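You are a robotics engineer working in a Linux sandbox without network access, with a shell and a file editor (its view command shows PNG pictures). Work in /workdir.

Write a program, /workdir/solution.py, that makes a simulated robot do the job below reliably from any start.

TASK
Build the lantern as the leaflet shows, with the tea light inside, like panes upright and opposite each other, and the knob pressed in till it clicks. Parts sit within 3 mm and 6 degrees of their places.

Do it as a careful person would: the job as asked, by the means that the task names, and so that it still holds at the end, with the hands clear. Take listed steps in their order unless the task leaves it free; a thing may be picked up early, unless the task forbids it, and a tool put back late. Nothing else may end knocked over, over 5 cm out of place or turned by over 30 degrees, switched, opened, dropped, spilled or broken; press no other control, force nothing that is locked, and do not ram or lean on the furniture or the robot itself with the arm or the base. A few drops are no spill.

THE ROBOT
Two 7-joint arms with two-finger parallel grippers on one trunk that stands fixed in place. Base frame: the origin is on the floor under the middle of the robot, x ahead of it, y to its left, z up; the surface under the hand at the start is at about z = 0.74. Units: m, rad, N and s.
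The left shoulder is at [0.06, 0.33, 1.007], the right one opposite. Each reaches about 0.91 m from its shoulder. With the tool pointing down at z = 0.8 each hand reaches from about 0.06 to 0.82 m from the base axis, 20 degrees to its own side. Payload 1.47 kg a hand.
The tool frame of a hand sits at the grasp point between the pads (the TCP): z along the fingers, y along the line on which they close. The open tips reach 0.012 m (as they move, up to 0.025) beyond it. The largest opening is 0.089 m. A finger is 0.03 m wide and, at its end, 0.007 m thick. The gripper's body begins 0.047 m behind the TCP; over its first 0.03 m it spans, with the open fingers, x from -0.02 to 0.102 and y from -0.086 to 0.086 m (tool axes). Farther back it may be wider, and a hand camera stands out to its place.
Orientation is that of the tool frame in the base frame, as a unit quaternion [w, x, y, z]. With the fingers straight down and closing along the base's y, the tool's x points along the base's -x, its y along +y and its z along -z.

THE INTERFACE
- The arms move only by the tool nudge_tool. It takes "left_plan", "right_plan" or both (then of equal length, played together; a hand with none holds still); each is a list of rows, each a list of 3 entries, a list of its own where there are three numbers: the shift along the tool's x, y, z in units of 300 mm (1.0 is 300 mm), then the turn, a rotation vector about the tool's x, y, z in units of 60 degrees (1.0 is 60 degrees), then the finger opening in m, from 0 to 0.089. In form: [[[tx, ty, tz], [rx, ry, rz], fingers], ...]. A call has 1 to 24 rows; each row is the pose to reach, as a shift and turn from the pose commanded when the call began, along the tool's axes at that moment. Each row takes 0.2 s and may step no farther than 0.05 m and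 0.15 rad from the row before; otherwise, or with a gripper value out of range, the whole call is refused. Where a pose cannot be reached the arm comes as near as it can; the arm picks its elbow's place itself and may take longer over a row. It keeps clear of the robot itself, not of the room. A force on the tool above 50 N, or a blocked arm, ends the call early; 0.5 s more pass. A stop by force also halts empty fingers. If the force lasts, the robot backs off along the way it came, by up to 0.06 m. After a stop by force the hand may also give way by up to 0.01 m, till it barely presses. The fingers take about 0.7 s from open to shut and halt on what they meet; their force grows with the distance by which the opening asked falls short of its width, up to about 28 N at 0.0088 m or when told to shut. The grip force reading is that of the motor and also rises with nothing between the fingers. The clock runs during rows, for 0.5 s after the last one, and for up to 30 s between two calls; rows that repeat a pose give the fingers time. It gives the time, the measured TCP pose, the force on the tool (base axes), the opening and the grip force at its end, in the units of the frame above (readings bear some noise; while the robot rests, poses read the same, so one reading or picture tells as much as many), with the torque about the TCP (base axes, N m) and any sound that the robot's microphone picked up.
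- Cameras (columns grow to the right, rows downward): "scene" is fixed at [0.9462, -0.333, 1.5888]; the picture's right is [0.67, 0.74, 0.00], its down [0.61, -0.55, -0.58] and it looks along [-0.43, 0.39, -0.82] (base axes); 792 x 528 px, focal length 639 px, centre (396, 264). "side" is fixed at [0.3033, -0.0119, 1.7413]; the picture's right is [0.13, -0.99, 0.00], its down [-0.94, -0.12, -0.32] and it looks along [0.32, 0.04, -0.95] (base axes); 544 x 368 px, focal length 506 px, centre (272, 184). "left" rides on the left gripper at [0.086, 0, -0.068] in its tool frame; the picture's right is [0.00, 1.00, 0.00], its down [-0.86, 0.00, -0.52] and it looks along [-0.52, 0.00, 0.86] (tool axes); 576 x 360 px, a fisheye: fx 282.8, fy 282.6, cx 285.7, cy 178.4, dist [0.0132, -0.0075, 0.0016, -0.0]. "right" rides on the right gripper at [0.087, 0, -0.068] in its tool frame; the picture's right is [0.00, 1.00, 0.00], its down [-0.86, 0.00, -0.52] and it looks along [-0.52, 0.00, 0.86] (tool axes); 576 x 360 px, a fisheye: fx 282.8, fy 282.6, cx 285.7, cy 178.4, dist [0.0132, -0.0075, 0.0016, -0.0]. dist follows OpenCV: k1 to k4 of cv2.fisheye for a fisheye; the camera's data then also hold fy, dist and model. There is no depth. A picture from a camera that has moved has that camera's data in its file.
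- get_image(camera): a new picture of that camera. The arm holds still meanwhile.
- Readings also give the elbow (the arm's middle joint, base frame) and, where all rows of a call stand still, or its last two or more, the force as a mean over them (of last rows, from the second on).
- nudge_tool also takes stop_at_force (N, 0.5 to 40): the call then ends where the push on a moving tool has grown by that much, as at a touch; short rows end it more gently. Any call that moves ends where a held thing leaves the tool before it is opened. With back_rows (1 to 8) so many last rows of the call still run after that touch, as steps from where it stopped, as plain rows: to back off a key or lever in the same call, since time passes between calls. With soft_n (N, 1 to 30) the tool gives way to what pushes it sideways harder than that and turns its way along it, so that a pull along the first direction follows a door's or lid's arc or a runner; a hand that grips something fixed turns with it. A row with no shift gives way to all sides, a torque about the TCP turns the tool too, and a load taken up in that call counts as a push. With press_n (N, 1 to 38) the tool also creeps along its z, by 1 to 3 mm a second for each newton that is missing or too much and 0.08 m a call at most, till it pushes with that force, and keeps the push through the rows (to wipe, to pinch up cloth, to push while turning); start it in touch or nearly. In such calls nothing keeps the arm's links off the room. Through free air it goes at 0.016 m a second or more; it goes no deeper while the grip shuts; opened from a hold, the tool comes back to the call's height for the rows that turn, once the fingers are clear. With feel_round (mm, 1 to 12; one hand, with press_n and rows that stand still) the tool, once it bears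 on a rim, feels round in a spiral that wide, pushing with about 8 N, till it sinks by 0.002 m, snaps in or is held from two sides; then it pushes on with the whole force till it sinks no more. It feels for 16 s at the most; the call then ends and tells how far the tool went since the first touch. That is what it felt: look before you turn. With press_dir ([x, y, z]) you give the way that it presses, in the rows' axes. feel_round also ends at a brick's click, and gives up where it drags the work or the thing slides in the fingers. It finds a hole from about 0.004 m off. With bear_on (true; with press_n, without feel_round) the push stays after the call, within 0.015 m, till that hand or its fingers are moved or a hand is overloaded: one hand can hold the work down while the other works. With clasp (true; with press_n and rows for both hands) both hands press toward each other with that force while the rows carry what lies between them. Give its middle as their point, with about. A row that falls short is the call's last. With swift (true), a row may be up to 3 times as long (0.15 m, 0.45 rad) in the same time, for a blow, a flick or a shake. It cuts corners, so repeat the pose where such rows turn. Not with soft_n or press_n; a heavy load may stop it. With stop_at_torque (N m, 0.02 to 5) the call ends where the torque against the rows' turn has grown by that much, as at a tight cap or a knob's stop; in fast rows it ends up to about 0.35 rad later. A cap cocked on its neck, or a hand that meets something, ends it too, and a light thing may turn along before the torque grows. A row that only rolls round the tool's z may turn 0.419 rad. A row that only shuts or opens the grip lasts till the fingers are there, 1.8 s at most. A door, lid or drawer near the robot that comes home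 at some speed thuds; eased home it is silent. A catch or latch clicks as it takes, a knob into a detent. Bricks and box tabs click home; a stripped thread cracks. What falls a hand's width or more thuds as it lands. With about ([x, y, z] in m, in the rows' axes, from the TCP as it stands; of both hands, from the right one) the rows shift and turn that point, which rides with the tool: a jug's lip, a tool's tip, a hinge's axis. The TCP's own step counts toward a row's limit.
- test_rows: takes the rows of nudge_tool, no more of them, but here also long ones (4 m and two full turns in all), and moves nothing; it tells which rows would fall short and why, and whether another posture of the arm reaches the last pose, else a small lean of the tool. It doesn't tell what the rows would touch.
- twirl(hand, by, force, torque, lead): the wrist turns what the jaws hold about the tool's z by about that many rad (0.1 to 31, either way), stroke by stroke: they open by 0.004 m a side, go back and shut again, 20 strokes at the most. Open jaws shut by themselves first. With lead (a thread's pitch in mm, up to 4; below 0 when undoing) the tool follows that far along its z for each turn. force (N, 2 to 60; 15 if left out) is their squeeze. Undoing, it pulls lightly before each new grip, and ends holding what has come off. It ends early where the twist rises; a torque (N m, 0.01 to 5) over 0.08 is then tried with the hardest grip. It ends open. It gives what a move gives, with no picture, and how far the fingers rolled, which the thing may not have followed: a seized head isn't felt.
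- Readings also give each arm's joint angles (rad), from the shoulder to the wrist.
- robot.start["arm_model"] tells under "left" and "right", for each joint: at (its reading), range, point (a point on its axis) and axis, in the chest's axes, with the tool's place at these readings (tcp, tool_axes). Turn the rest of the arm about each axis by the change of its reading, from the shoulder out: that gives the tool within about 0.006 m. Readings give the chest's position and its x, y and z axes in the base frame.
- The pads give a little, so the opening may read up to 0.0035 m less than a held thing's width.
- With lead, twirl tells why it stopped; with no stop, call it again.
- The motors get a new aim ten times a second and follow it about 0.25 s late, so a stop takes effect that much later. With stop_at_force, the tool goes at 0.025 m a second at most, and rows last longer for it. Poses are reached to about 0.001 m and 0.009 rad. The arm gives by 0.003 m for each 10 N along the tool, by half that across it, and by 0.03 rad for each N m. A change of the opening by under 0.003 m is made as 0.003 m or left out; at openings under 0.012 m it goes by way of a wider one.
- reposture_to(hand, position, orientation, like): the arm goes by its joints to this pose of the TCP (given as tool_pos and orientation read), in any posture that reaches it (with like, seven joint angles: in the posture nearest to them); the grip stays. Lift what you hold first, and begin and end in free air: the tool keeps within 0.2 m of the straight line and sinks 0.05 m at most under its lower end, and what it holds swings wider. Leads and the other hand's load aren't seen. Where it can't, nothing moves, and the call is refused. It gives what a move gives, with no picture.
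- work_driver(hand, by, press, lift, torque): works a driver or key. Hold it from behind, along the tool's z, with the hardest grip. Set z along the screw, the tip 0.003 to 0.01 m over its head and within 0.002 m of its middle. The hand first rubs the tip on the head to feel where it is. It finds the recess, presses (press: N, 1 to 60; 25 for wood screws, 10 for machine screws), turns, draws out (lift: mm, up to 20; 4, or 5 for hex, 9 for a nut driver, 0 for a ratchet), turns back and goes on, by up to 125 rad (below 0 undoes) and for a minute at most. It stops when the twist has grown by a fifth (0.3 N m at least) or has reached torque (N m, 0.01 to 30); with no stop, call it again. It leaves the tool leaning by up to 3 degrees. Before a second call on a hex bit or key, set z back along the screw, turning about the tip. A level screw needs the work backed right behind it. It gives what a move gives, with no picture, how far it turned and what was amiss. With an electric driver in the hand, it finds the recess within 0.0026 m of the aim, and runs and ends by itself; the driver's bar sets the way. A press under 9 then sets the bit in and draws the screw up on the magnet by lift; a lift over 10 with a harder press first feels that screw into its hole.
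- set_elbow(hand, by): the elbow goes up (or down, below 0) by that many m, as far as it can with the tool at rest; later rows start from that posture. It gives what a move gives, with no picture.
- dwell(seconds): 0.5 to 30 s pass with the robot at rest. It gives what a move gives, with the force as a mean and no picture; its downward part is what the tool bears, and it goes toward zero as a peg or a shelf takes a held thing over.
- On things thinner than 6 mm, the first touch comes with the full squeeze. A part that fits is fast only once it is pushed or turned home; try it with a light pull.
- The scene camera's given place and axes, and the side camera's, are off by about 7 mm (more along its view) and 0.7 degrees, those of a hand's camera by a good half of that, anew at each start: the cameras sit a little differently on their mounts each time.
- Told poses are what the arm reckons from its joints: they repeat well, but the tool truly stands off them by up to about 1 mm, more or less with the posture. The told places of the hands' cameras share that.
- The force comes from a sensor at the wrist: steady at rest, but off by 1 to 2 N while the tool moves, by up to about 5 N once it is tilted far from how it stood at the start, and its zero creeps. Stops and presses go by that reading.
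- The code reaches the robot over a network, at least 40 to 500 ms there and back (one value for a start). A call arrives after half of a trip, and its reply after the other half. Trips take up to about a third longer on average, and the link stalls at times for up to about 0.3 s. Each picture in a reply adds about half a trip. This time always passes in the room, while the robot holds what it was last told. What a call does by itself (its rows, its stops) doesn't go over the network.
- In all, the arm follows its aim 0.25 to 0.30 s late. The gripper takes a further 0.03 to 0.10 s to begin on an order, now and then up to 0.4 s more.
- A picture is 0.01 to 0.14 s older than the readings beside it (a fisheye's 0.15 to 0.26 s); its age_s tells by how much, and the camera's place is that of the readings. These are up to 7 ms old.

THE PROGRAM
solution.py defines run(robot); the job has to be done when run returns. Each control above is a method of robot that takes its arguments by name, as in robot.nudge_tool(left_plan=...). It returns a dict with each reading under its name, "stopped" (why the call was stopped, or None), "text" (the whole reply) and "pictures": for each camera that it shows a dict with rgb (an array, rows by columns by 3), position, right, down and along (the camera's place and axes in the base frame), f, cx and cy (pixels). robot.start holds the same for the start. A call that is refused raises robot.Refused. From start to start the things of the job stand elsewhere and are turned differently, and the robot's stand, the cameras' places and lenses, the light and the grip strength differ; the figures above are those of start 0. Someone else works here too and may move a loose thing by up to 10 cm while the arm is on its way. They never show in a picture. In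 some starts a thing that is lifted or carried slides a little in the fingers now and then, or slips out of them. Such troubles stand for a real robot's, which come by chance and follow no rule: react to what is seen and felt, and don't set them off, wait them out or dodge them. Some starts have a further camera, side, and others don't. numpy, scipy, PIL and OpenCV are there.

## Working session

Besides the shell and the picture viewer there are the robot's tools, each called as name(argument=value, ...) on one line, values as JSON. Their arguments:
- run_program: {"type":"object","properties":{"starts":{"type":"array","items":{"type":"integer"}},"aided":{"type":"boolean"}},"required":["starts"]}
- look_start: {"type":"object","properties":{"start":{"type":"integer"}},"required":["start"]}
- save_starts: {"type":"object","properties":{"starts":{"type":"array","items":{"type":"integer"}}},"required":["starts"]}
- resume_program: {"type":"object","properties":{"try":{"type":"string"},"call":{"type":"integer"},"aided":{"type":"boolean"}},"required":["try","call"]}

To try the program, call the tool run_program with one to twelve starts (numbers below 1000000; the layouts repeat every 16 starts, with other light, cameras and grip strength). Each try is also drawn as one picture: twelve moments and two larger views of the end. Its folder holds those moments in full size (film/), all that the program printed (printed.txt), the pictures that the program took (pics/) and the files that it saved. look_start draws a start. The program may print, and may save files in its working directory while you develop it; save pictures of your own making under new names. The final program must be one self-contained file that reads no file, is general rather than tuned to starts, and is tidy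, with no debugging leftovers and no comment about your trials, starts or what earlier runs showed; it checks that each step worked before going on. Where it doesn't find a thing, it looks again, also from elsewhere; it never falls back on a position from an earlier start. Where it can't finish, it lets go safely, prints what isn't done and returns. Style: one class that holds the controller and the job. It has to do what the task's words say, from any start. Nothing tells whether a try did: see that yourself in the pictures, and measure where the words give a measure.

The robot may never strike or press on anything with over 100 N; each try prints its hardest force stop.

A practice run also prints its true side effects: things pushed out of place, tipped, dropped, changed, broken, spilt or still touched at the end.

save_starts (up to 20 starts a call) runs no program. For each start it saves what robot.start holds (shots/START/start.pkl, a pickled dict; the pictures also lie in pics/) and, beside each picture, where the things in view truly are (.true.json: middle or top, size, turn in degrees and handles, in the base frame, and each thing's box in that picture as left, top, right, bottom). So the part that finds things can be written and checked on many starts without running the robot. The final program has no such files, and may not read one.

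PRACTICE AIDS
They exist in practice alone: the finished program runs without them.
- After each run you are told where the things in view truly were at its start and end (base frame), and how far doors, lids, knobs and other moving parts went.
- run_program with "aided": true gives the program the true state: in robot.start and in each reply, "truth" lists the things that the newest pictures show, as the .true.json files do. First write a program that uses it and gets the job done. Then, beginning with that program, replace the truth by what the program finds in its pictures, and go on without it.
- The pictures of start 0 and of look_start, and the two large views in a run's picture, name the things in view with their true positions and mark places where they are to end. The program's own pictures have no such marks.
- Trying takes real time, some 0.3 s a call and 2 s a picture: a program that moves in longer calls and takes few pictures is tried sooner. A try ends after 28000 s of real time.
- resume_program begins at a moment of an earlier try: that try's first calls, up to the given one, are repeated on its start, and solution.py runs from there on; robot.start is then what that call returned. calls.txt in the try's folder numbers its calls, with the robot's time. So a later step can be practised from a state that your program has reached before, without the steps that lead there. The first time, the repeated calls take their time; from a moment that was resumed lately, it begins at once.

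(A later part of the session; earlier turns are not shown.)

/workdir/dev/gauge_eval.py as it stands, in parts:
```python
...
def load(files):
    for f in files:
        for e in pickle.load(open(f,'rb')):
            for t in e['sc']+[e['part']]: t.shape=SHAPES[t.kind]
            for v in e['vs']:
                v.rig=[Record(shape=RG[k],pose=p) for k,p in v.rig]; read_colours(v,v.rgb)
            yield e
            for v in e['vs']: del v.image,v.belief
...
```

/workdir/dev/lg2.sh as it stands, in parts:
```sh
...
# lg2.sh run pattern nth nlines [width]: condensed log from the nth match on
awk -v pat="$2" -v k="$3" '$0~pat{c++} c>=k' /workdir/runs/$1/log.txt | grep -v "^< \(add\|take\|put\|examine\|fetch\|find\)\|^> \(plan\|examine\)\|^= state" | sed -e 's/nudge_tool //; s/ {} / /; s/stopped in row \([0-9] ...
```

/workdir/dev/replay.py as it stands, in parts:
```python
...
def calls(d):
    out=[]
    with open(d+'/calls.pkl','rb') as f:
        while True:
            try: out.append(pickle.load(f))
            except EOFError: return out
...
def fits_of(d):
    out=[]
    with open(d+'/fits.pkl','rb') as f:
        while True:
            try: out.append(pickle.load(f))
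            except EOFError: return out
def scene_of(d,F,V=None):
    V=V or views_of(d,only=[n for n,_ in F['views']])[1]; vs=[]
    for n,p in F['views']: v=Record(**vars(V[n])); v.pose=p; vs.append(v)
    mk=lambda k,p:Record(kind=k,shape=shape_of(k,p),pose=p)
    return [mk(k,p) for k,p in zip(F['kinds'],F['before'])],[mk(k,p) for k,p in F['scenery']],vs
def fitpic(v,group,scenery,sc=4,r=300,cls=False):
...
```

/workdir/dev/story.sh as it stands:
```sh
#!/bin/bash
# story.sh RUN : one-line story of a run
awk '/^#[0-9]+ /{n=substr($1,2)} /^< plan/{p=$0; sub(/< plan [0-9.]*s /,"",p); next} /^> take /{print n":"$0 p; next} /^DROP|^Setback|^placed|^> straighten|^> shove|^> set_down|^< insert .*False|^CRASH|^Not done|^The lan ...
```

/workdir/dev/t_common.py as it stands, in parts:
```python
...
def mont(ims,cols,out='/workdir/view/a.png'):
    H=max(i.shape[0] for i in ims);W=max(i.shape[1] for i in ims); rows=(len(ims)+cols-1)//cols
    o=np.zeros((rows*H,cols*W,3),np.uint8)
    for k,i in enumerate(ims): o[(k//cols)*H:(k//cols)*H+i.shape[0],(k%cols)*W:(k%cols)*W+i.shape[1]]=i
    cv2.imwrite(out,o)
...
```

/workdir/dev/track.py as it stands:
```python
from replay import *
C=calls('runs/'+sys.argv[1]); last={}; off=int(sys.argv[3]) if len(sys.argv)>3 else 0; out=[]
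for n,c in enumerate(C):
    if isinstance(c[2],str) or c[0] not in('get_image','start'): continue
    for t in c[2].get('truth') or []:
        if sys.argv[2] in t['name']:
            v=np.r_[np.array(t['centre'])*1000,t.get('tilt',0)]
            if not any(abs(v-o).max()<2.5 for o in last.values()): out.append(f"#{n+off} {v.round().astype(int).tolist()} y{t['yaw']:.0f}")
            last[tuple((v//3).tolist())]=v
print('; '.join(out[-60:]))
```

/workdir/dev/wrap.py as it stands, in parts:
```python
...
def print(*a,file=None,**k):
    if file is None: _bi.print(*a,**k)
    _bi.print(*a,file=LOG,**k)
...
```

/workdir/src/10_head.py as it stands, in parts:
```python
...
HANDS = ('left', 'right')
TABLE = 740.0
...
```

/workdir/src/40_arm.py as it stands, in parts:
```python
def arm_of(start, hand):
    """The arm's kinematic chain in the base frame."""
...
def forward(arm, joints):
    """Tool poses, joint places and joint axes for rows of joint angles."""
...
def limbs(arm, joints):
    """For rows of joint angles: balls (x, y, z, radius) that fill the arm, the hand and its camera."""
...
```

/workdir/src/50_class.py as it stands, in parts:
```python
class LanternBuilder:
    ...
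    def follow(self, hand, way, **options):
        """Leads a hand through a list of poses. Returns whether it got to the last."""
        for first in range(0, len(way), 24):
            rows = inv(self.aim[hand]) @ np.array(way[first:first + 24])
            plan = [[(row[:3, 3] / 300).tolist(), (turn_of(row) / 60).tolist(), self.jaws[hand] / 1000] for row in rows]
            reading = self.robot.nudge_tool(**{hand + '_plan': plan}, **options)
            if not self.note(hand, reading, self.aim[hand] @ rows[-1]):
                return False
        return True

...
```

run_program(starts=[85,86,87,90], aided=true)

```text
start 85: the program ran to its end; ended at 2700 s after 1108 calls; force stops 0; side effects: none; picture: runs/029_start85/film.png
truly, at the start (base frame, m): lantern base middle [0.52, 0.033, 0.747], turned -7.0 degrees; grooved post middle [0.759, 0.376, 0.808], turned 81.0 degrees; grooved post middle [0.75, 0.325, 0.808], turned 171.0 degrees; grooved post middle [0.742, 0.274, 0.808], turned 81.0 degrees; grooved post middle [0.734, 0.223, 0.808], turned 171.0 degrees; battery tea light middle [0.475, 0.181, 0.76], turned -84.0 degrees; red star pane middle [0.605, -0.161, 0.797], turned -6.0 degrees; green tree pane middle [0.595, -0.26, 0.797], turned -6.0 degrees; red star pane middle [0.6, -0.211, 0.797], turned -6.0 degrees; green tree pane middle [0.59, -0.31, 0.797], turned -6.0 degrees; top frame middle [0.593, 0.239, 0.757], turned -89.0 degrees; lantern roof middle [0.681, -0.023, 0.76], turned -178.0 degrees; brass knob middle [0.658, 0.064, 0.747], turned -128.0 degrees; pane block middle [0.598, -0.234, 0.751], turned -96.0 degrees
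truly, at the end (base frame, m): lantern base middle [0.521, 0.034, 0.747], turned -7.0 degrees; grooved post middle [0.473, -0.003, 0.807], turned 83.0 degrees; grooved post middle [0.484, 0.081, 0.806], turned -98.0 degrees; grooved post middle [0.557, -0.013, 0.806], turned 83.0 degrees; grooved post middle [0.568, 0.07, 0.806], turned 173.0 degrees; battery tea light middle [0.521, 0.035, 0.765], turned -160.0 degrees; red star pane middle [0.479, 0.04, 0.806], turned 82.0 degrees; green tree pane middle [0.515, -0.008, 0.806], turned -7.0 degrees; red star pane middle [0.562, 0.029, 0.806], turned 82.0 degrees; green tree pane middle [0.526, 0.075, 0.806], turned -7.0 degrees; top frame middle [0.521, 0.034, 0.863], turned -98.0 degrees; lantern roof middle [0.521, 0.034, 0.88], turned -98.0 degrees; brass knob middle [0.521, 0.034, 0.909], turned -67.0 degrees
Setback: the tea light slipped out of the fingers.
Setback: the post slipped out of the fingers.
Setback: the red pane slipped out of the fingers.
Setback: the red pane could not be grasped as it lay.
Setback: the red pane could not be grasped as it lay.
Setback: the red pane could not be grasped as it lay.
Setback: the green pane slipped out of the fingers.
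Setback: the frame slipped out of the fingers.
Setback: the roof slipped out of the fingers.
Setback: the knob slipped out of the fingers.
Setback: the knob could not be grasped as it lay.
Setback: the knob is not where it was seen.
Setback: the knob could not be grasped as it lay.
Setback: the lantern is not where it was seen.
The lantern is built.
real 2993 cpu 567

start 86: the program ran to its end; ended at 2664 s after 870 calls; force stops 0; side effects: lantern knob on the floor; picture: runs/029_start86/film.png
truly, at the start (base frame, m): lantern base middle [0.517, 0.006, 0.747], turned 50.0 degrees; grooved post middle [0.658, 0.166, 0.808], turned 99.0 degrees; grooved post middle [0.666, 0.115, 0.808], turned -171.0 degrees; grooved post middle [0.674, 0.064, 0.808], turned 99.0 degrees; grooved post middle [0.682, 0.012, 0.808], turned -171.0 degrees; battery tea light middle [0.649, 0.265, 0.76], turned -172.0 degrees; red star pane middle [0.663, -0.217, 0.797], turned 4.0 degrees; green tree pane middle [0.67, -0.317, 0.797], turned 4.0 degrees; red star pane middle [0.667, -0.267, 0.797], turned 4.0 degrees; green tree pane middle [0.673, -0.366, 0.797], turned 4.0 degrees; top frame middle [0.52, 0.183, 0.757], turned -77.0 degrees; lantern roof middle [0.484, -0.155, 0.76], turned -107.0 degrees; brass knob middle [0.714, 0.036, 0.747], turned 31.0 degrees; pane block middle [0.668, -0.29, 0.751], turned -86.0 degrees; frame rest middle [0.52, 0.183, 0.747], turned -77.0 degrees
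truly, at the end (base frame, m): lantern base middle [0.517, 0.006, 0.747], turned 50.0 degrees; grooved post middle [0.458, 0.0, 0.806], turned -44.0 degrees; grooved post middle [0.512, 0.065, 0.806], turned -129.0 degrees; grooved post middle [0.522, -0.054, 0.806], turned 51.0 degrees; grooved post middle [0.576, 0.011, 0.806], turned 140.0 degrees; battery tea light middle [0.517, 0.006, 0.765], turned 171.0 degrees; red star pane middle [0.549, -0.022, 0.806], turned 51.0 degrees; green tree pane middle [0.49, -0.027, 0.806], turned -40.0 degrees; red star pane middle [0.485, 0.032, 0.806], turned 50.0 degrees; green tree pane middle [0.544, 0.038, 0.806], turned -41.0 degrees; top frame middle [0.517, 0.005, 0.862], turned -130.0 degrees; lantern roof middle [0.518, 0.005, 0.88], turned -130.0 degrees
Setback: the red pane slipped out of the fingers.
Setback: the green pane slipped out of the fingers.
Setback: the knob could not be grasped as it lay.
Setback: the knob slipped out of the fingers.
Setback: no knob is to be seen.
Setback: no knob is to be seen.
Setback: no knob is to be seen.
Setback: no knob is to be seen.
Not done: knob, click of the knob.
real 2498 cpu 519

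start 87: the program ran to its end; ended at 1930 s after 736 calls; force stops 0; side effects: pressed on lantern bench with the arm or base; picture: runs/029_start87/film.png
truly, at the start (base frame, m): lantern base middle [0.554, -0.028, 0.747], turned 117.0 degrees; grooved post middle [0.703, 0.276, 0.808], turned 96.0 degrees; grooved post middle [0.709, 0.225, 0.808], turned -174.0 degrees; grooved post middle [0.715, 0.173, 0.808], turned 96.0 degrees; grooved post middle [0.72, 0.121, 0.808], turned -174.0 degrees; battery tea light middle [0.412, -0.043, 0.76], turned 23.0 degrees; red star pane middle [0.662, -0.262, 0.797], turned -4.0 degrees; green tree pane middle [0.655, -0.362, 0.797], turned -4.0 degrees; red star pane middle [0.658, -0.312, 0.797], turned -4.0 degrees; green tree pane middle [0.651, -0.412, 0.797], turned -4.0 degrees; top frame middle [0.536, 0.203, 0.757], turned -102.0 degrees; lantern roof middle [0.527, -0.224, 0.76], turned 85.0 degrees; brass knob middle [0.575, 0.338, 0.747], turned 169.0 degrees; frame rest middle [0.536, 0.203, 0.747], turned -102.0 degrees; pane block middle [0.657, -0.336, 0.751], turned -94.0 degrees
truly, at the end (base frame, m): lantern base middle [0.553, -0.027, 0.747], turned 116.0 degrees; grooved post middle [0.534, -0.083, 0.807], turned 27.0 degrees; grooved post middle [0.573, 0.03, 0.807], turned -154.0 degrees; grooved post middle [0.61, -0.046, 0.806], turned 116.0 degrees; grooved post middle [0.497, -0.008, 0.806], turned -64.0 degrees; battery tea light middle [0.554, -0.027, 0.765], turned 36.0 degrees; red star pane middle [0.572, -0.064, 0.806], turned 26.0 degrees; green tree pane middle [0.516, -0.046, 0.806], turned 116.0 degrees; red star pane middle [0.535, 0.011,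 0.806], turned 26.0 degrees; green tree pane middle [0.591, -0.009, 0.806], turned 116.0 degrees; top frame middle [0.554, -0.027, 0.863], turned -64.0 degrees; lantern roof middle [0.554, -0.027, 0.88], turned 117.0 degrees; brass knob middle [0.554, -0.027, 0.909], turned 132.0 degrees
Setback: the tea light slipped out of the fingers.
Setback: the post slipped out of the fingers.
Setback: the post does not go in.
Setback: the post slipped out of the fingers.
Setback: the frame slipped out of the fingers.
Setback: the roof slipped out of the fingers.
The lantern is built.
real 2021 cpu 296

start 90: the program ran to its end; ended at 1527 s after 606 calls; force stops 0; side effects: none; picture: runs/029_start90/film.png
truly, at the start (base frame, m): lantern base middle [0.701, -0.018, 0.747], turned 11.0 degrees; grooved post middle [0.686, 0.357, 0.808], turned 85.0 degrees; grooved post middle [0.681, 0.306, 0.808], turned 175.0 degrees; grooved post middle [0.677, 0.254, 0.808], turned 85.0 degrees; grooved post middle [0.672, 0.202, 0.808], turned 175.0 degrees; battery tea light middle [0.521, 0.084, 0.76], turned -157.0 degrees; red star pane middle [0.584, -0.146, 0.797], turned 21.0 degrees; green tree pane middle [0.62, -0.239, 0.797], turned 21.0 degrees; red star pane middle [0.602, -0.193, 0.797], turned 21.0 degrees; green tree pane middle [0.638, -0.286, 0.797], turned 21.0 degrees; top frame middle [0.523, 0.309, 0.757], turned -101.0 degrees; lantern roof middle [0.557, -0.013, 0.76], turned -53.0 degrees; brass knob middle [0.565, 0.173, 0.747], turned 116.0 degrees; pane block middle [0.611, -0.215, 0.751], turned -69.0 degrees
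truly, at the end (base frame, m): lantern base middle [0.467, -0.049, 0.747], turned 38.0 degrees; grooved post middle [0.407, -0.041, 0.806], turned -51.0 degrees; grooved post middle [0.473, 0.011, 0.806], turned -138.0 degrees; grooved post middle [0.46, -0.108, 0.806], turned 37.0 degrees; grooved post middle [0.526, -0.055, 0.807], turned 128.0 degrees; battery tea light middle [0.466, -0.048, 0.765], turned 58.0 degrees; red star pane middle [0.493, -0.081, 0.806], turned 38.0 degrees; green tree pane middle [0.499, -0.022, 0.806], turned 128.0 degrees; red star pane middle [0.441, -0.016, 0.806], turned 38.0 degrees; green tree pane middle [0.434, -0.074, 0.806], turned 129.0 degrees; top frame middle [0.467, -0.048, 0.863], turned -141.0 degrees; lantern roof middle [0.467, -0.049, 0.88], turned 39.0 degrees; brass knob middle [0.467, -0.049, 0.909], turned -73.0 degrees; frame rest middle [0.523, 0.308, 0.747], turned -101.0 degrees
Setback: the tea light slipped out of the fingers.
Setback: the frame slipped out of the fingers.
Setback: the roof slipped out of the fingers.
Setback: the knob slipped out of the fingers.
The lantern is built.
real 1510 cpu 200
```

```bash
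cd /workdir; for s in 85 86 87 90; do echo "== $s"; bash dev/story.sh 029_start$s; done
```

```text
== 85
50:tea light(R1,38,240,0,0,0); 59:DROP; 60:tea light slipped.; 83:tea light(L80,38,0,0,30,60); 91:set_down [left]; 107:tea light(L1,38,225,0,0,0); 130:OK; 135:post(L1,18,0,0,0,0); 161:OK; 170:post(L1,18,0,0,0,0); 196:OK; 206:post(L4,18,0,0,0,0); 226:OK; 231:post(L6,18,0,0,0,0); 238:DROP; 239:post slipped.; 264:post(L87,18,180,0,0,90); 295:post(R7,18,0,0,0,0); 333:OK; 340:red pane(R24,3,180,22,1,0); 364:miss; 379:OK; 379:straighten [post]; 404:red pane(R24,3,180,22,2,0); 411:DROP; 412:red pane slipped.; 434:shove [red pane]; 440:red pane NOGRASP.; 462:shove [red pane]; 468:red pane NOGRASP.; 491:shove [red pane]; 497:red pane NOGRASP.; 519:red pane(L254,73,0,0,0,0); 527:set_down [left]; 543:red pane(R164,73,0,72,0,90); 574:OK; 580:green pane(R23,3,0,22,1,0); 607:OK; 613:green pane(R24,3,0,22,2,0); 619:DROP; 620:green pane slipped.; 638:green pane(R34,3,0,22,10,10); 656:miss; 675:OK; 680:frame(L1,32,270,0,0,0); 687:DROP; 688:frame slipped.; 712:frame(R608,32,0,0,7,0); 722:set_down [right]; 734:OK; 745:frame(L4,32,0,0,0,0); 767:OK; 773:roof(R1,26,0,0,0,0); 780:DROP; 781:roof slipped.; 799:roof(R6,26,90,0,0,0); 819:OK; 826:knob(L54,18,240,0,1,80); 834:DROP; 835:knob slipped.; 857:shove [knob]; 865:knob NOGRASP.; 883:knob(L74,18,330,0,9,70); 918:knob NOTSEEN.; 962:shove [knob]; 969:knob NOGRASP.; 987:knob(R70,18,225,0,19,60); 1033:lantern NOTSEEN.; 1084:OK; 1108:The lantern is built.
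== 86
48:tea light(L1,38,315,0,0,0); 66:OK; 78:post(L4,18,0,0,0,0); 98:OK; 103:post(L1,18,0,0,0,0); 128:OK; 133:post(L1,18,0,0,0,0); 176:OK; 181:post(L3,18,0,0,0,0); 203:OK; 209:red pane(R23,3,0,22,2,0); 238:OK; 243:red pane(R24,3,0,22,2,0); 250:DROP; 251:red pane slipped.; 270:red pane(R28,3,0,22,1,0); 297:OK; 302:green pane(R25,3,180,22,2,0); 309:DROP; 310:green pane slipped.; 331:green pane(R209,73,180,46,0,90); 347:straighten [post]; 367:miss x2; 393:OK; 398:green pane(R25,3,180,22,1,0); 427:OK; 432:frame(L1,32,270,0,0,0); 450:OK; 456:roof(L1,26,0,0,0,0); 475:OK; 480:shove [knob]; 488:knob NOGRASP.; 506:knob(L173,30,0,0,0,0); 514:set_down [left]; 531:knob(R55,18,345,0,1,80); 540:DROP; 541:knob slipped.; 622:Setback: no knob is to be seen. x4; 870:Not done: knob,click of the knob.
== 87
52:tea light(L1,38,0,0,0,0); 60:DROP; 61:tea light slipped.; 79:tea light(L1,38,345,0,0,0); 98:OK; 103:post(L2,18,0,0,0,0); 110:DROP; 111:post slipped.; 133:post(R75,18,0,0,0,90); 234:post does not go in.; 291:set_down [right]; 308:post(R78,18,0,0,10,80); 317:post slipped.; 341:post(L74,18,0,0,0,90); 363:OK; 375:post(L1,18,0,0,0,0); 382:DROP; 397:OK; 404:post(L1,18,0,0,0,0); 425:OK; 431:post(L1,18,0,0,0,0); 466:OK; 473:red pane(R23,3,180,22,1,0); 499:OK; 504:red pane(R23,3,180,22,2,0); 530:OK; 535:green pane(R25,3,180,22,2,0); 564:OK; 571:green pane(R25,3,180,22,1,0); 599:OK; 605:frame(L1,32,0,0,0,0); 612:DROP; 613:frame slipped.; 632:frame(L2,32,90,0,0,0); 650:OK; 655:roof(R1,26,0,0,0,0); 662:DROP; 663:roof slipped.; 680:OK; 685:knob(L53,18,300,0,1,80); 717:OK; 736:The lantern is built.
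== 90
51:roof(L1,26,0,0,0,0); 60:set_down [left]; 74:base(R2,46.5,0,0,0,0); 82:set_down [right]; 96:tea light(L0,38,300,0,0,0); 103:DROP; 104:tea light slipped.; 123:tea light(L1,38,285,0,0,0); 141:OK; 153:post(L1,18,0,0,0,0); 174:OK; 179:post(L1,18,0,0,0,0); 204:OK; 209:post(L2,18,0,0,0,0); 231:OK; 236:post(L2,18,0,0,0,0); 257:OK; 262:red pane(R23,3,0,22,2,0); 289:OK; 294:red pane(R23,3,0,22,2,0); 321:OK; 326:green pane(R25,3,0,22,2,0); 356:OK; 363:green pane(R24,3,0,22,0,0); 391:OK; 397:frame(L1,32,0,0,0,0); 404:DROP; 405:frame slipped.; 425:frame(L5,32,0,0,8,0); 442:OK; 452:roof(R1,26,0,0,0,0); 459:DROP; 460:roof slipped.; 483:roof(R380,71.6,0,0,21,21); 490:set_down [right]; 507:roof(L244,71.6,270,0,49,80); 531:OK; 536:knob(L54,18,285,0,1,80); 543:DROP; 544:knob slipped.; 563:knob(R60,18,90,0,9,70); 589:OK; 606:The lantern is built.
```

```bash
cd /workdir; awk '/^#[0-9]+ /{k=substr($1,2)+0} k>=140 && k<=165' runs/029_start87/log.txt | grep -v "fit base\|^> plan\|^< take" | sed -e 's/nudge_tool //; s/ {} / /; s/  */ /g; s/\[ /[/g; s/ \]/]/g; s/moved.*ERR/ERR/; s/ t=[0-9.]*//; s/stopped in row \([0-9]*\).*by as much as.*/STOP\1/; s/.stop_at_force.: /saf/' | awk '/ pic /{printf "%s ",$1; next} /fit post/{if(k++>0)next} !/fit post/{k=0} 1' | cut -c1-170; ls runs/029_start87 | head -30; grep -i "pressed\|bench" runs/029_start87/*.txt | head -5
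```

```text
#140 right n=10 {saf5} p=[494.5 78.3 766.2] w=34.1 F=[-0.2, 0.0, 0.1] 
#141 right n=3 p=[494.7 78.3 766.6] w=18.0 F=[-0.1, -0.2, 0.1] 
#142 right n=11 p=[494.4 78. 821.9] w=18.0 F=[-0.1, 0.0, -0.3] 
< fetch 3.0s 
> put ['right', 'post']
#143 right n=24 p=[625.3 6.6 900.4] w=18.0 F=[-0.2, -0.2, -0.1] 
#144 right n=8 p=[594.7 -54.8 895.8] w=18.0 F=[0.0, -0.1, -0.1] 
#145 left n=18 p=[586.5 90.3 936.] w=88.3 F=[0.6, -1.1, -1.8] 
#146 #147  fit post v=2 q=0.77 at [611.06 -47.21 803.63] ERR [-0.03 0.33 2.12] yaw 0.3 tilt 0.6/1
#148 right n=5 p=[593.5 -55.2 886.3] w=18.0 F=[0.0, 0.0, -0.4] stopped in row 5 (right hand): the arm was blocked (forearm on something outside); the com ['the right fore
#149 #150  fit post v=2 q=0.76 at [610.38 -46.73 793.6] ERR [-0. 0.3 2.1] yaw 0.2 tilt 0.4/1
#151 right n=7 p=[592.3 -54.6 888.] w=18.0 F=[0.0, -0.2, -0.2] stopped in row 5 (right hand): the arm was blocked (forearm on something outside); the com ['the right fore
#152 right n=4 p=[593.7 -55.4 874.4] w=18.0 F=[0.1, -0.2, -0.1] stopped in row 3 (right hand): the arm was blocked (forearm on something outside); the com ['the right for
#153 right n=4 p=[593.7 -55.6 875.1] w=18.0 F=[0.1, -0.1, -0.4] stopped in row 2 (right hand): the arm was blocked (forearm on something outside); the com ['the right for
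#154 right n=4 p=[593.1 -55.5 876.] w=18.0 F=[0.1, -0.1, -0.3] stopped in row 2 (right hand): the arm was blocked (forearm on something outside); the com ['the right fore
#155 right n=4 p=[592.5 -54.8 877.] w=18.0 F=[0.2, -0.2, -0.4] stopped in row 2 (right hand): the arm was blocked (forearm on something outside); the com ['the right fore
#156 right n=4 p=[592.1 -54.7 877.8] w=18.0 F=[0.0, -0.2, -0.3] stopped in row 2 (right hand): the arm was blocked (forearm on something outside); the com ['the right for
> insert ['right', 'post']
#157 right n=14 {saf8} p=[591.4 -54.7 879.3] w=18.0 F=[-0.1, 0.1, -0.3] stopped in row 5 (right hand): the arm was blocked (forearm on something outside); the com ['the r
< insert 0.0s 
#158 right n=2 p=[592.6 -55. 883.2] w=18.0 F=[0.0, 0.0, -0.3] ['the right forearm leant on something, up to 16 N', 'hardest press of base, trunk or arm so far: 56 N', 'st
#159 #160  fit post v=2 q=0.72 at [611.57 -45.06 791.14] ERR [-0.06 0.07 1.61] yaw 0.5 tilt 2.0/2
#161 right n=7 p=[594.6 -56.7 888.4] w=18.0 F=[0.0, -0.1, -0.2] stopped in row 5 (right hand): the arm was blocked (forearm on something outside); the com ['the right for
#162 right n=4 p=[593.4 -55.5 872.5] w=18.0 F=[-0.1, 0.0, -0.2] stopped in row 3 (right hand): the arm was blocked (forearm on something outside); the com ['the right for
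> insert ['right', 'post']
#163 right n=14 {saf8} p=[592.4 -55.1 874.] w=18.0 F=[0.0, 0.0, -0.1] stopped in row 5 (right hand): the arm was blocked (forearm on something outside); the com ['the rig
< insert 0.0s 
#164 right n=2 p=[593.5 -55.4 878.] w=18.0 F=[-0.1, -0.1, -0.2] ['the right forearm leant on something, up to 18 N', 'hardest press of base, trunk or arm so far: 56 N', '
#165 
calls.pkl
calls.txt
film
film.png
fits.pkl
log.txt
pics
printed.txt
solution.py
state_125.pkl
state_298.pkl
state_332.pkl
state_363.pkl
state_397.pkl
state_425.pkl
state_46.pkl
state_466.pkl
state_499.pkl
state_530.pkl
state_564.pkl
state_599.pkl
state_626.pkl
state_650.pkl
state_676.pkl
state_680.pkl
state_717.pkl
state_75.pkl
state_98.pkl
state_end.pkl
```

View /workdir/runs/029_start87/film.png

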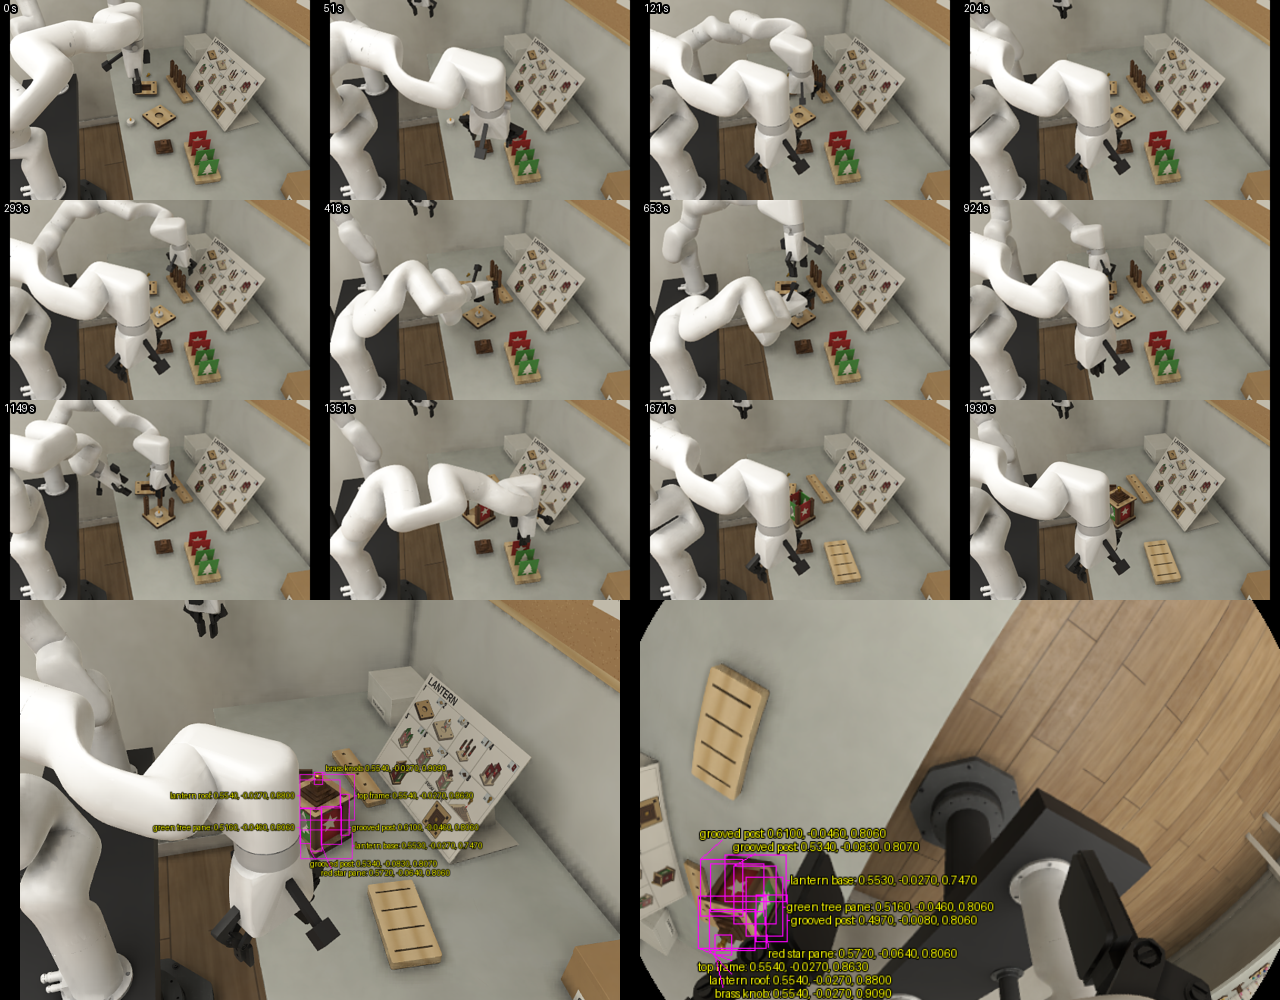

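```bash
cd /workdir; grep -c "blocked\|leant" runs/*/log.txt | grep -v ":0"; grep -h -o "hardest press of base, trunk or arm so far: [0-9]* N" runs/029_start87/log.txt | tail -1; grep -m2 "^#148\|^#158" runs/029_start87/log.txt | cut -c100-700; cd dev; cat > e2.py <<'E'
from replay import *
C=calls('/workdir/runs/029_start87'); arms={h:arm_of(C[0][2],h) for h in HANDS}
for n in (143,144,148,151,152,157,158,162,163,317,350,355,358):
    r=C[n][2]
    for h in HANDS:
        if h+'_plan' not in C[n][1]: continue
        j=np.array(r[h+'_joint angles']); L=limbs(arms[h],j[None])[0]; T,P,A=forward(arms[h],j[None])
        k=(L[:,2]-L[:,3]).argmin(); print(n,h,j,'lowest',k,L[k].round(),'gap',round(L[k,2]-L[k,3]-TABLE),'blocked' in str(r['stopped']), 'wrist',P[0,4].round(),P[0,6].round(),'fore',(P[0,4]+342*A[0,4]).round())
E
python e2.py
```

```text
runs/014_start48/log.txt:1
runs/029_start87/log.txt:66
hardest press of base, trunk or arm so far: 73 N
 5 (right hand): the arm was blocked (forearm on something outside); the com ['the right forearm leant on something, up to 50 N', 'hardest press of base, trunk or arm so far: 50 N', 'stops so far: 1']
orearm leant on something, up to 16 N', 'hardest press of base, trunk or arm so far: 56 N', 'stops so far: 8']
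143 right [-0.01  0.84  0.67  2.15  0.05 -1.03 -0.92] lowest 15 [403.  78. 605.  75.] gap -210 False wrist [389. -98. 898.] [503. -70. 938.] fore [403.  78. 605.]
144 right [-0.15  1.07  0.72  2.23 -0.2  -1.47 -0.61] lowest 15 [299.  61. 553.  75.] gap -262 False wrist [ 356. -129.  831.] [ 462. -123.  895.] fore [299.  61. 553.]
148 right [-0.15  1.11  0.71  2.21 -0.23 -1.49 -0.62] lowest 15 [293.  64. 544.  75.] gap -271 True wrist [ 355. -128.  820.] [ 461. -124.  884.] fore [293.  64. 544.]
151 right [-0.15  1.11  0.71  2.21 -0.23 -1.5  -0.62] lowest 15 [290.  62. 543.  75.] gap -272 True wrist [ 354. -128.  820.] [ 459. -123.  884.] fore [290.  62. 543.]
152 right [-0.14  1.15  0.69  2.19 -0.25 -1.5  -0.61] lowest 15 [290.  60. 530.  75.] gap -285 True wrist [ 356. -129.  808.] [ 461. -124.  871.] fore [290.  60. 530.]
157 right [-0.13  1.15  0.69  2.19 -0.26 -1.52 -0.61] lowest 15 [289.  59. 529.  75.] gap -286 True wrist [ 355. -129.  807.] [ 459. -123.  873.] fore [289.  59. 529.]
158 right [-0.14  1.13  0.69  2.19 -0.25 -1.51 -0.61] lowest 15 [293.  59. 533.  75.] gap -282 False wrist [ 356. -129.  812.] [ 460. -124.  878.] fore [293.  59. 533.]
162 right [-0.13  1.14  0.68  2.19 -0.23 -1.51 -0.61] lowest 15 [289.  58. 528.  75.] gap -287 True wrist [ 355. -128.  807.] [ 460. -123.  871.] fore [289.  58. 528.]
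163 right [-0.12  1.14  0.68  2.19 -0.23 -1.51 -0.61] lowest 15 [288.  57. 527.  75.] gap -288 True wrist [ 354. -128.  807.] [ 459. -123.  871.] fore [288.  57. 527.]
317 right [ 0.3   0.55  0.53  1.85 -0.5   0.7  -2.46] lowest 15 [558. 207. 831.  75.] gap 16 False wrist [ 421.   -8. 1059.] [469.  67. 974.] fore [558. 207. 831.]
350 left [ 0.68  0.41  0.31  2.02 -1.13  1.48  1.13] lowest 45 [474.  85. 888.  25.] gap 123 False wrist [ 318.  -35. 1055.] [391. -19. 957.] fore [ 214.  171. 1307.]
355 left [ 0.99  0.71  0.21  1.92 -1.59  1.71  2.62] lowest 25 [ 263. -132.  873.   70.] gap 63 False wrist [245. -98. 939.] [349. -87. 873.] fore [ 211.   73. 1233.]
358 left [ 0.99  0.74  0.2   1.92 -1.6   1.71  2.64] lowest 25 [ 262. -130.  860.   70.] gap 50 False wrist [245. -98. 927.] [348. -86. 860.] fore [ 214.   67. 1225.]
```

```bash
cd /workdir/dev; cat > e2.py <<'E'
from replay import *
for s in ('029_start87','029_start85'):
  with open(f'/workdir/runs/{s}/calls.pkl','rb') as f: S=pickle.load(f)[2]
  for h in HANDS:
    a=arm_of(S,h); j=np.array(S[h+'_joint angles']); T,P,A=forward(a,j[None])
    print(s,h,j,'elbow',np.array(S[h+'_elbow'])*1000,'tcp',T[0,:3,3])
    if s.endswith('87'):
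      for k in range(7): print('   ',k,P[0,k].round(),A[0,k],a.limits[k])
    print('   knots',limbs(a,j[None])[0][::5,:3].round().tolist())
E
python e2.py; grep "blocked\|leant" ../runs/014_start48/log.txt | cut -c1-300
```

```text
029_start87 left [ 1.11 -0.41 -0.6   2.02 -0.23  1.47 -2.57] elbow [  52.   412.9 1292.9] tcp [ 418.62  197.76 1087.87]
    0 [  60.  330. 1007.] [ 0.  0. -1.] [-3.05  3.05]
    1 [  60.  330. 1007.] [0.9  0.44 0.  ] [-2.02  2.06]
    2 [   8.  435. 1276.] [ 0.18 -0.36 -0.92] [-3.05  3.05]
    3 [  52.  413. 1293.] [ 0.51  0.83 -0.23] [-0.05  3.16]
    4 [ 354.  239. 1335.] [-0.84  0.54  0.1 ] [-3.05  3.05]
    5 [ 354.  239. 1335.] [0.54 0.84 0.  ] [-1.66  3.11]
    6 [ 418.  198. 1238.] [-0. -0.  1.] [-3.05  3.05]
   knots [[60.0, 330.0, 1007.0], [8.0, 435.0, 1276.0], [52.0, 413.0, 1293.0], [69.0, 423.0, 1368.0], [354.0, 239.0, 1335.0], [418.0, 198.0, 1335.0], [418.0, 198.0, 1238.0], [419.0, 198.0, 1178.0], [333.0, 198.0, 1163.0], [419.0, 198.0, 1088.0]]
029_start87 right [ 1.45 -0.47 -0.84  2.01 -0.35  1.47 -2.44] elbow [  86.1 -436.  1283.8] tcp [ 425.88 -180.91 1073.98]
    0 [  60. -330. 1007.] [0. 0. 1.] [-3.05  3.05]
    1 [  60. -330. 1007.] [-0.99  0.12  0.  ] [-2.02  2.06]
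    2 [  44. -463. 1268.] [-0.06 -0.45  0.89] [-3.05  3.05]
    3 [  86. -436. 1284.] [-0.58  0.74  0.34] [-0.05  3.16]
    4 [ 368. -230. 1321.] [ 0.76  0.65 -0.1 ] [-3.05  3.05]
    5 [ 368. -230. 1321.] [-0.65  0.76  0.  ] [-1.66  3.11]
    6 [ 426. -181. 1224.] [-0. -0. -1.] [-3.05  3.05]
   knots [[60.0, -330.0, 1007.0], [44.0, -463.0, 1268.0], [86.0, -436.0, 1284.0], [627.0, -9.0, 1285.0], [368.0, -230.0, 1321.0], [426.0, -181.0, 1127.0], [426.0, -181.0, 1224.0], [426.0, -181.0, 1164.0], [340.0, -181.0, 1149.0], [426.0, -181.0, 1074.0]]
029_start85 left [-0.68  0.13 -0.06  1.74  0.01  1.27  2.4 ] elbow [ 128.1  389.3 1290.8] tcp [ 443.79  674.73 1015.33]
   knots [[60.0, 330.0, 1007.0], [90.0, 354.0, 1298.0], [128.0, 389.0, 1291.0], [146.0, 404.0, 1365.0], [387.0, 624.0, 1262.0], [444.0, 675.0, 1262.0], [444.0, 675.0, 1165.0], [444.0, 675.0, 1105.0], [358.0, 675.0, 1090.0], [444.0, 675.0, 1015.0]]
029_start85 right [-1.2   0.48  1.65  1.91 -0.5   1.31 -2.53] elbow [ 156.9 -433.1 1269. ] tcp [ 527.04 -222.7   997.96]
   knots [[60.0, -330.0, 1007.0], [110.0, -457.0, 1267.0], [157.0, -434.0, 1269.0], [736.0, -79.0, 1155.0], [465.0, -266.0, 1245.0], [527.0, -223.0, 1051.0], [527.0, -223.0, 1148.0], [527.0, -223.0, 1088.0], [441.0, -223.0, 1073.0], [527.0, -223.0, 998.0]]
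#89 t=205.7 reposture_to right n=0 {} p=[ 510.9   13.2 1075.2] w=88.8 F=[-0.3, 1.7, -7.4] stopped (right hand): the force on the tool passed its limit at 165 N (the readings are fr ['the left wrist leant on something, up to 14 N', 'stops so far: 1, the hardest at 165 N']
```

```bash
cd /workdir; cat > dev/seg.sh <<'E'
#!/bin/bash
# seg.sh RUN from to [width] : condensed log between two calls
awk -v a=$2 -v b=$3 '/^#[0-9]+ /{k=substr($1,2)+0} k>=a && k<=b' /workdir/runs/$1/log.txt | grep -v "^> plan\|^< take\|^= state\|^< examine\|^< fetch" | sed -e 's/nudge_tool //; s/ {} / /; s/  */ /g; s/\[ /[/g; s/ \]/]/g; s/ at \[.*ERR/ ERR/; s/, .press_dir[^]]*\]//; s/ t=[0-9.]*//; s/stopped in row \([0-9]*\).*by as much as.*/STOP\1/; s/.stop_at_force.: /saf/; s/ right / R /; s/ left / L /; s/ n=[0-9]*//' | awk '/ pic /{printf "%s ",$1; next} /^ fit/{if($2==last && $2!="base+"){q=substr($4,3)+0; if(q>bq+0.1){bq=q;keep=$0}; next} if(keep)print keep; keep=$0; last=$2; bq=substr($4,3)+0; next} {if(keep)print keep; keep=""; last=""; print}' | cut -c1-${4:-130}
E
bash dev/seg.sh 029_start85 890 919; python dev/track.py 029_start85 "brass knob" | cut -c1-900
```

```text
#890 L p=[691.7 121.3 803.7] w=17.3 F=[1.6, 0.1, -1.6] 
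> put ['left', 'knob']
#891 L p=[508.3 20. 953.2] w=17.3 F=[1.0, -1.7, -1.3] 
#892 L p=[507.6 19.4 952.8] w=17.3 F=[0.9, -1.8, -1.9] 
#893 R p=[599.5 -105.5 1033.9] w=88.9 F=[-0.1, 0.2, -0.4] 
#894 #895  fit base+ v=1 q=0.79 ERR [-1.94 -0.83 1.17] yaw -1.1 tilt 0.0/0
 fit base+ v=1 q=0.81 ERR [-0.43 1.33 -1.58] yaw -1.1 tilt 0.1/0
 fit roof v=2 q=0.85 ERR [-1.04 -1.32 1.16] yaw -1.0 tilt 0.0/0
 fit knob v=2 q=0.41 ERR [0.42 0.76 -2.37] yaw -15.1 tilt 1.8/1
#896 L p=[507.9 18.3 939.9] w=17.3 F=[0.8, -1.8, -1.7] 
#897 L p=[507.5 17.4 939.8] w=17.3 F=[0.3, -1.7, -1.7] 
#898 L p=[506.8 18.5 940.2] w=17.3 F=[0.9, -2.3, -2.1] 
#899 L p=[507.1 18.1 940.2] w=17.3 F=[0.2, -1.8, -1.6] 
> insert ['left', 'knob']
#900 L {saf3} p=[507.2 17.9 933.3] w=17.3 F=[0.6, -2.1, -1.2] STOP8
#901 L {'press_n': 4.4} p=[508.2 17.6 933.3] w=17.3 F=[-0.3, -1.3, 4.4] 
#902 L {'press_n': 9.4} p=[507.7 17.8 933.3] w=17.3 F=[-0.9, -1.5, 9.3] 
#903 L {'press_n': 1.0} p=[506.9 18.2 933.8] w=17.3 F=[1.1, -2.3, 0.8] 
#904 #905  fit base+ v=1 q=0.87 ERR [-2.47 -0.49 1.36] yaw -0.9 tilt 0.0/0
 fit base+ v=1 q=0.80 ERR [-0.47 0.97 -0.98] yaw -1.1 tilt 0.2/0
 fit roof v=2 q=0.83 ERR [-1.35 -0.79 1.36] yaw -0.4 tilt 0.0/0
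 fit knob v=2 q=0.43 ERR [0.84 1.35 -2.73] yaw -15.0 tilt 0.5/2
< insert 1.2s 
#906 L p=[505.8 17.8 932.2] w=27.4 F=[0.5, -1.6, -1.5] 
#907 L p=[483.3 -11.3 947.2] w=27.4 F=[0.4, -2.2, -1.5] 
#908 #909  fit base+ v=1 q=0.82 ERR [-1.96 -0.65 1.15] yaw -0.6 tilt 0.0/0
 fit base+ v=1 q=0.81 ERR [-0.04 0.51 -0.96] yaw -0.9 tilt 0.2/0
 fit knob v=2 q=0.03 ERR [-28.15 -64.92 160.74] yaw 36.3 tilt 0.5/35
 fit post v=2 q=0.83 ERR [-1.25 -0.28 2.39] yaw -0.5 tilt 1.1/0
< put 4.4s 
> fetch ['knob']
> examine ['knob']
#910 R p=[369.8 -540.4 1059.8] w=88.9 F=[-0.1, 0.8, -0.7] 
#911 L p=[506.1 9.1 1014.5] w=88.9 F=[1.1, -0.3, -0.4] 
#912 #913 L p=[534.2 20.7 1016.7] w=88.9 F=[1.8, 0.3, -0.1] 
#914 #915 L p=[510.3 16.7 1016.9] w=88.9 F=[1.4, -0.4, -0.5] 
#916 #917 L p=[500.6 33.4 1016.8] w=88.9 F=[1.8, -0.6, -0.7] 
#918  fit knob v=4 q=0.05 ERR [-28.78 -65.14 167.61] yaw 38.5 tilt 13.7/35
Setback: the knob is not where it was seen.
> survey []
#919 L p=[454.8 456.6 1054.3] w=88.9 F=[1.8, -0.2, 0.0] 
#0 [658, 64, 747, 79] y-128; #840 [702, 262, 747, 79] y118; #870 [704, 115, 747, 79] y-155; #894 [519, 34, 935, 1] y68; #904 [518, 32, 915, 2] y67; #908 [548, 98, 753, 35] y16; #974 [624, 78, 747, 79] y-102; #1027 [516, 34, 915, 11] y-68; #1032 [512, 40, 915, 41] y-71; #1038 [511, 41, 943, 41] y-71; #1053 [518, 39, 942, 33] y-69; #1100 [521, 34, 909, 0] y-67
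```

```bash
cd /workdir/dev; cat > kn.py <<'E'
# kn.py RUN:n ... : the knob's fit in both views
from replay import *
ims=[]
for a in sys.argv[1:]:
    r,n=a.split(':'); d='/workdir/runs/'+r
    FF=[f for f in fits_of(d) if f['n']==int(n) and f['kinds']==['knob']]; F=max(FF,key=lambda f:f['q']-0.1*(f is not FF[0]))
    g,s,vs=scene_of(d,F); print(a,len(vs),round(F['q'],2),'moved',(F['after'][0]-FF[0]['before'][0])[:3,3])
    for t,p in zip(g,F['after']): t.pose=p
    roof=[t for t in s if t.kind=='roof']; s=[t for t in s if t.kind!='roof']
    ims+=[fitpic(v,g+roof,s,sc,200,c) for v,sc in zip(vs*2,(3.5,7)) for c in (0,1)]
mont(ims,4)
E
grep -n "^> put.*knob" -A12 ../runs/029_start85/log.txt ../runs/029_start87/log.txt | grep pic; python kn.py 029_start85:895 029_start85:998 029_start87:697 2>&1 | tail -4
```

```text
../runs/029_start85/log.txt-2328-#840 pic left
../runs/029_start85/log.txt-2330-#842 pic left
../runs/029_start85/log.txt-2470-#894 pic left
../runs/029_start85/log.txt-2471-#895 pic right
../runs/029_start85/log.txt-2728-#1000 pic right
../runs/029_start85/log.txt-2729-#1001 pic left
../runs/029_start85/log.txt-2865-#1053 pic right
../runs/029_start85/log.txt-2866-#1054 pic left
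../runs/029_start87/log.txt-1829-#697 pic left
../runs/029_start87/log.txt-1830-#698 pic right
  File "/workdir/dev/kn.py", line 6, in <module>
    FF=[f for f in fits_of(d) if f['n']==int(n) and f['kinds']==['knob']]; F=max(FF,key=lambda f:f['q']-0.1*(f is not FF[0]))
                                                                             ~~~^^^^^^^^^^^^^^^^^^^^^^^^^^^^^^^^^^^^^^^^^^^^^
ValueError: max() iterable argument is empty
```

```bash
cd /workdir/dev; python kn.py 029_start85:895 029_start85:1001 029_start87:698 2>&1 | tail -4
```

```text
029_start85:895 2 0.41 moved [ 0.72  0.81 -3.06]
029_start85:1001 2 0.58 moved [ 0.43 -0.39  0.02]
029_start87:698 2 0.66 moved [-0.33 -0.19  0.58]
```

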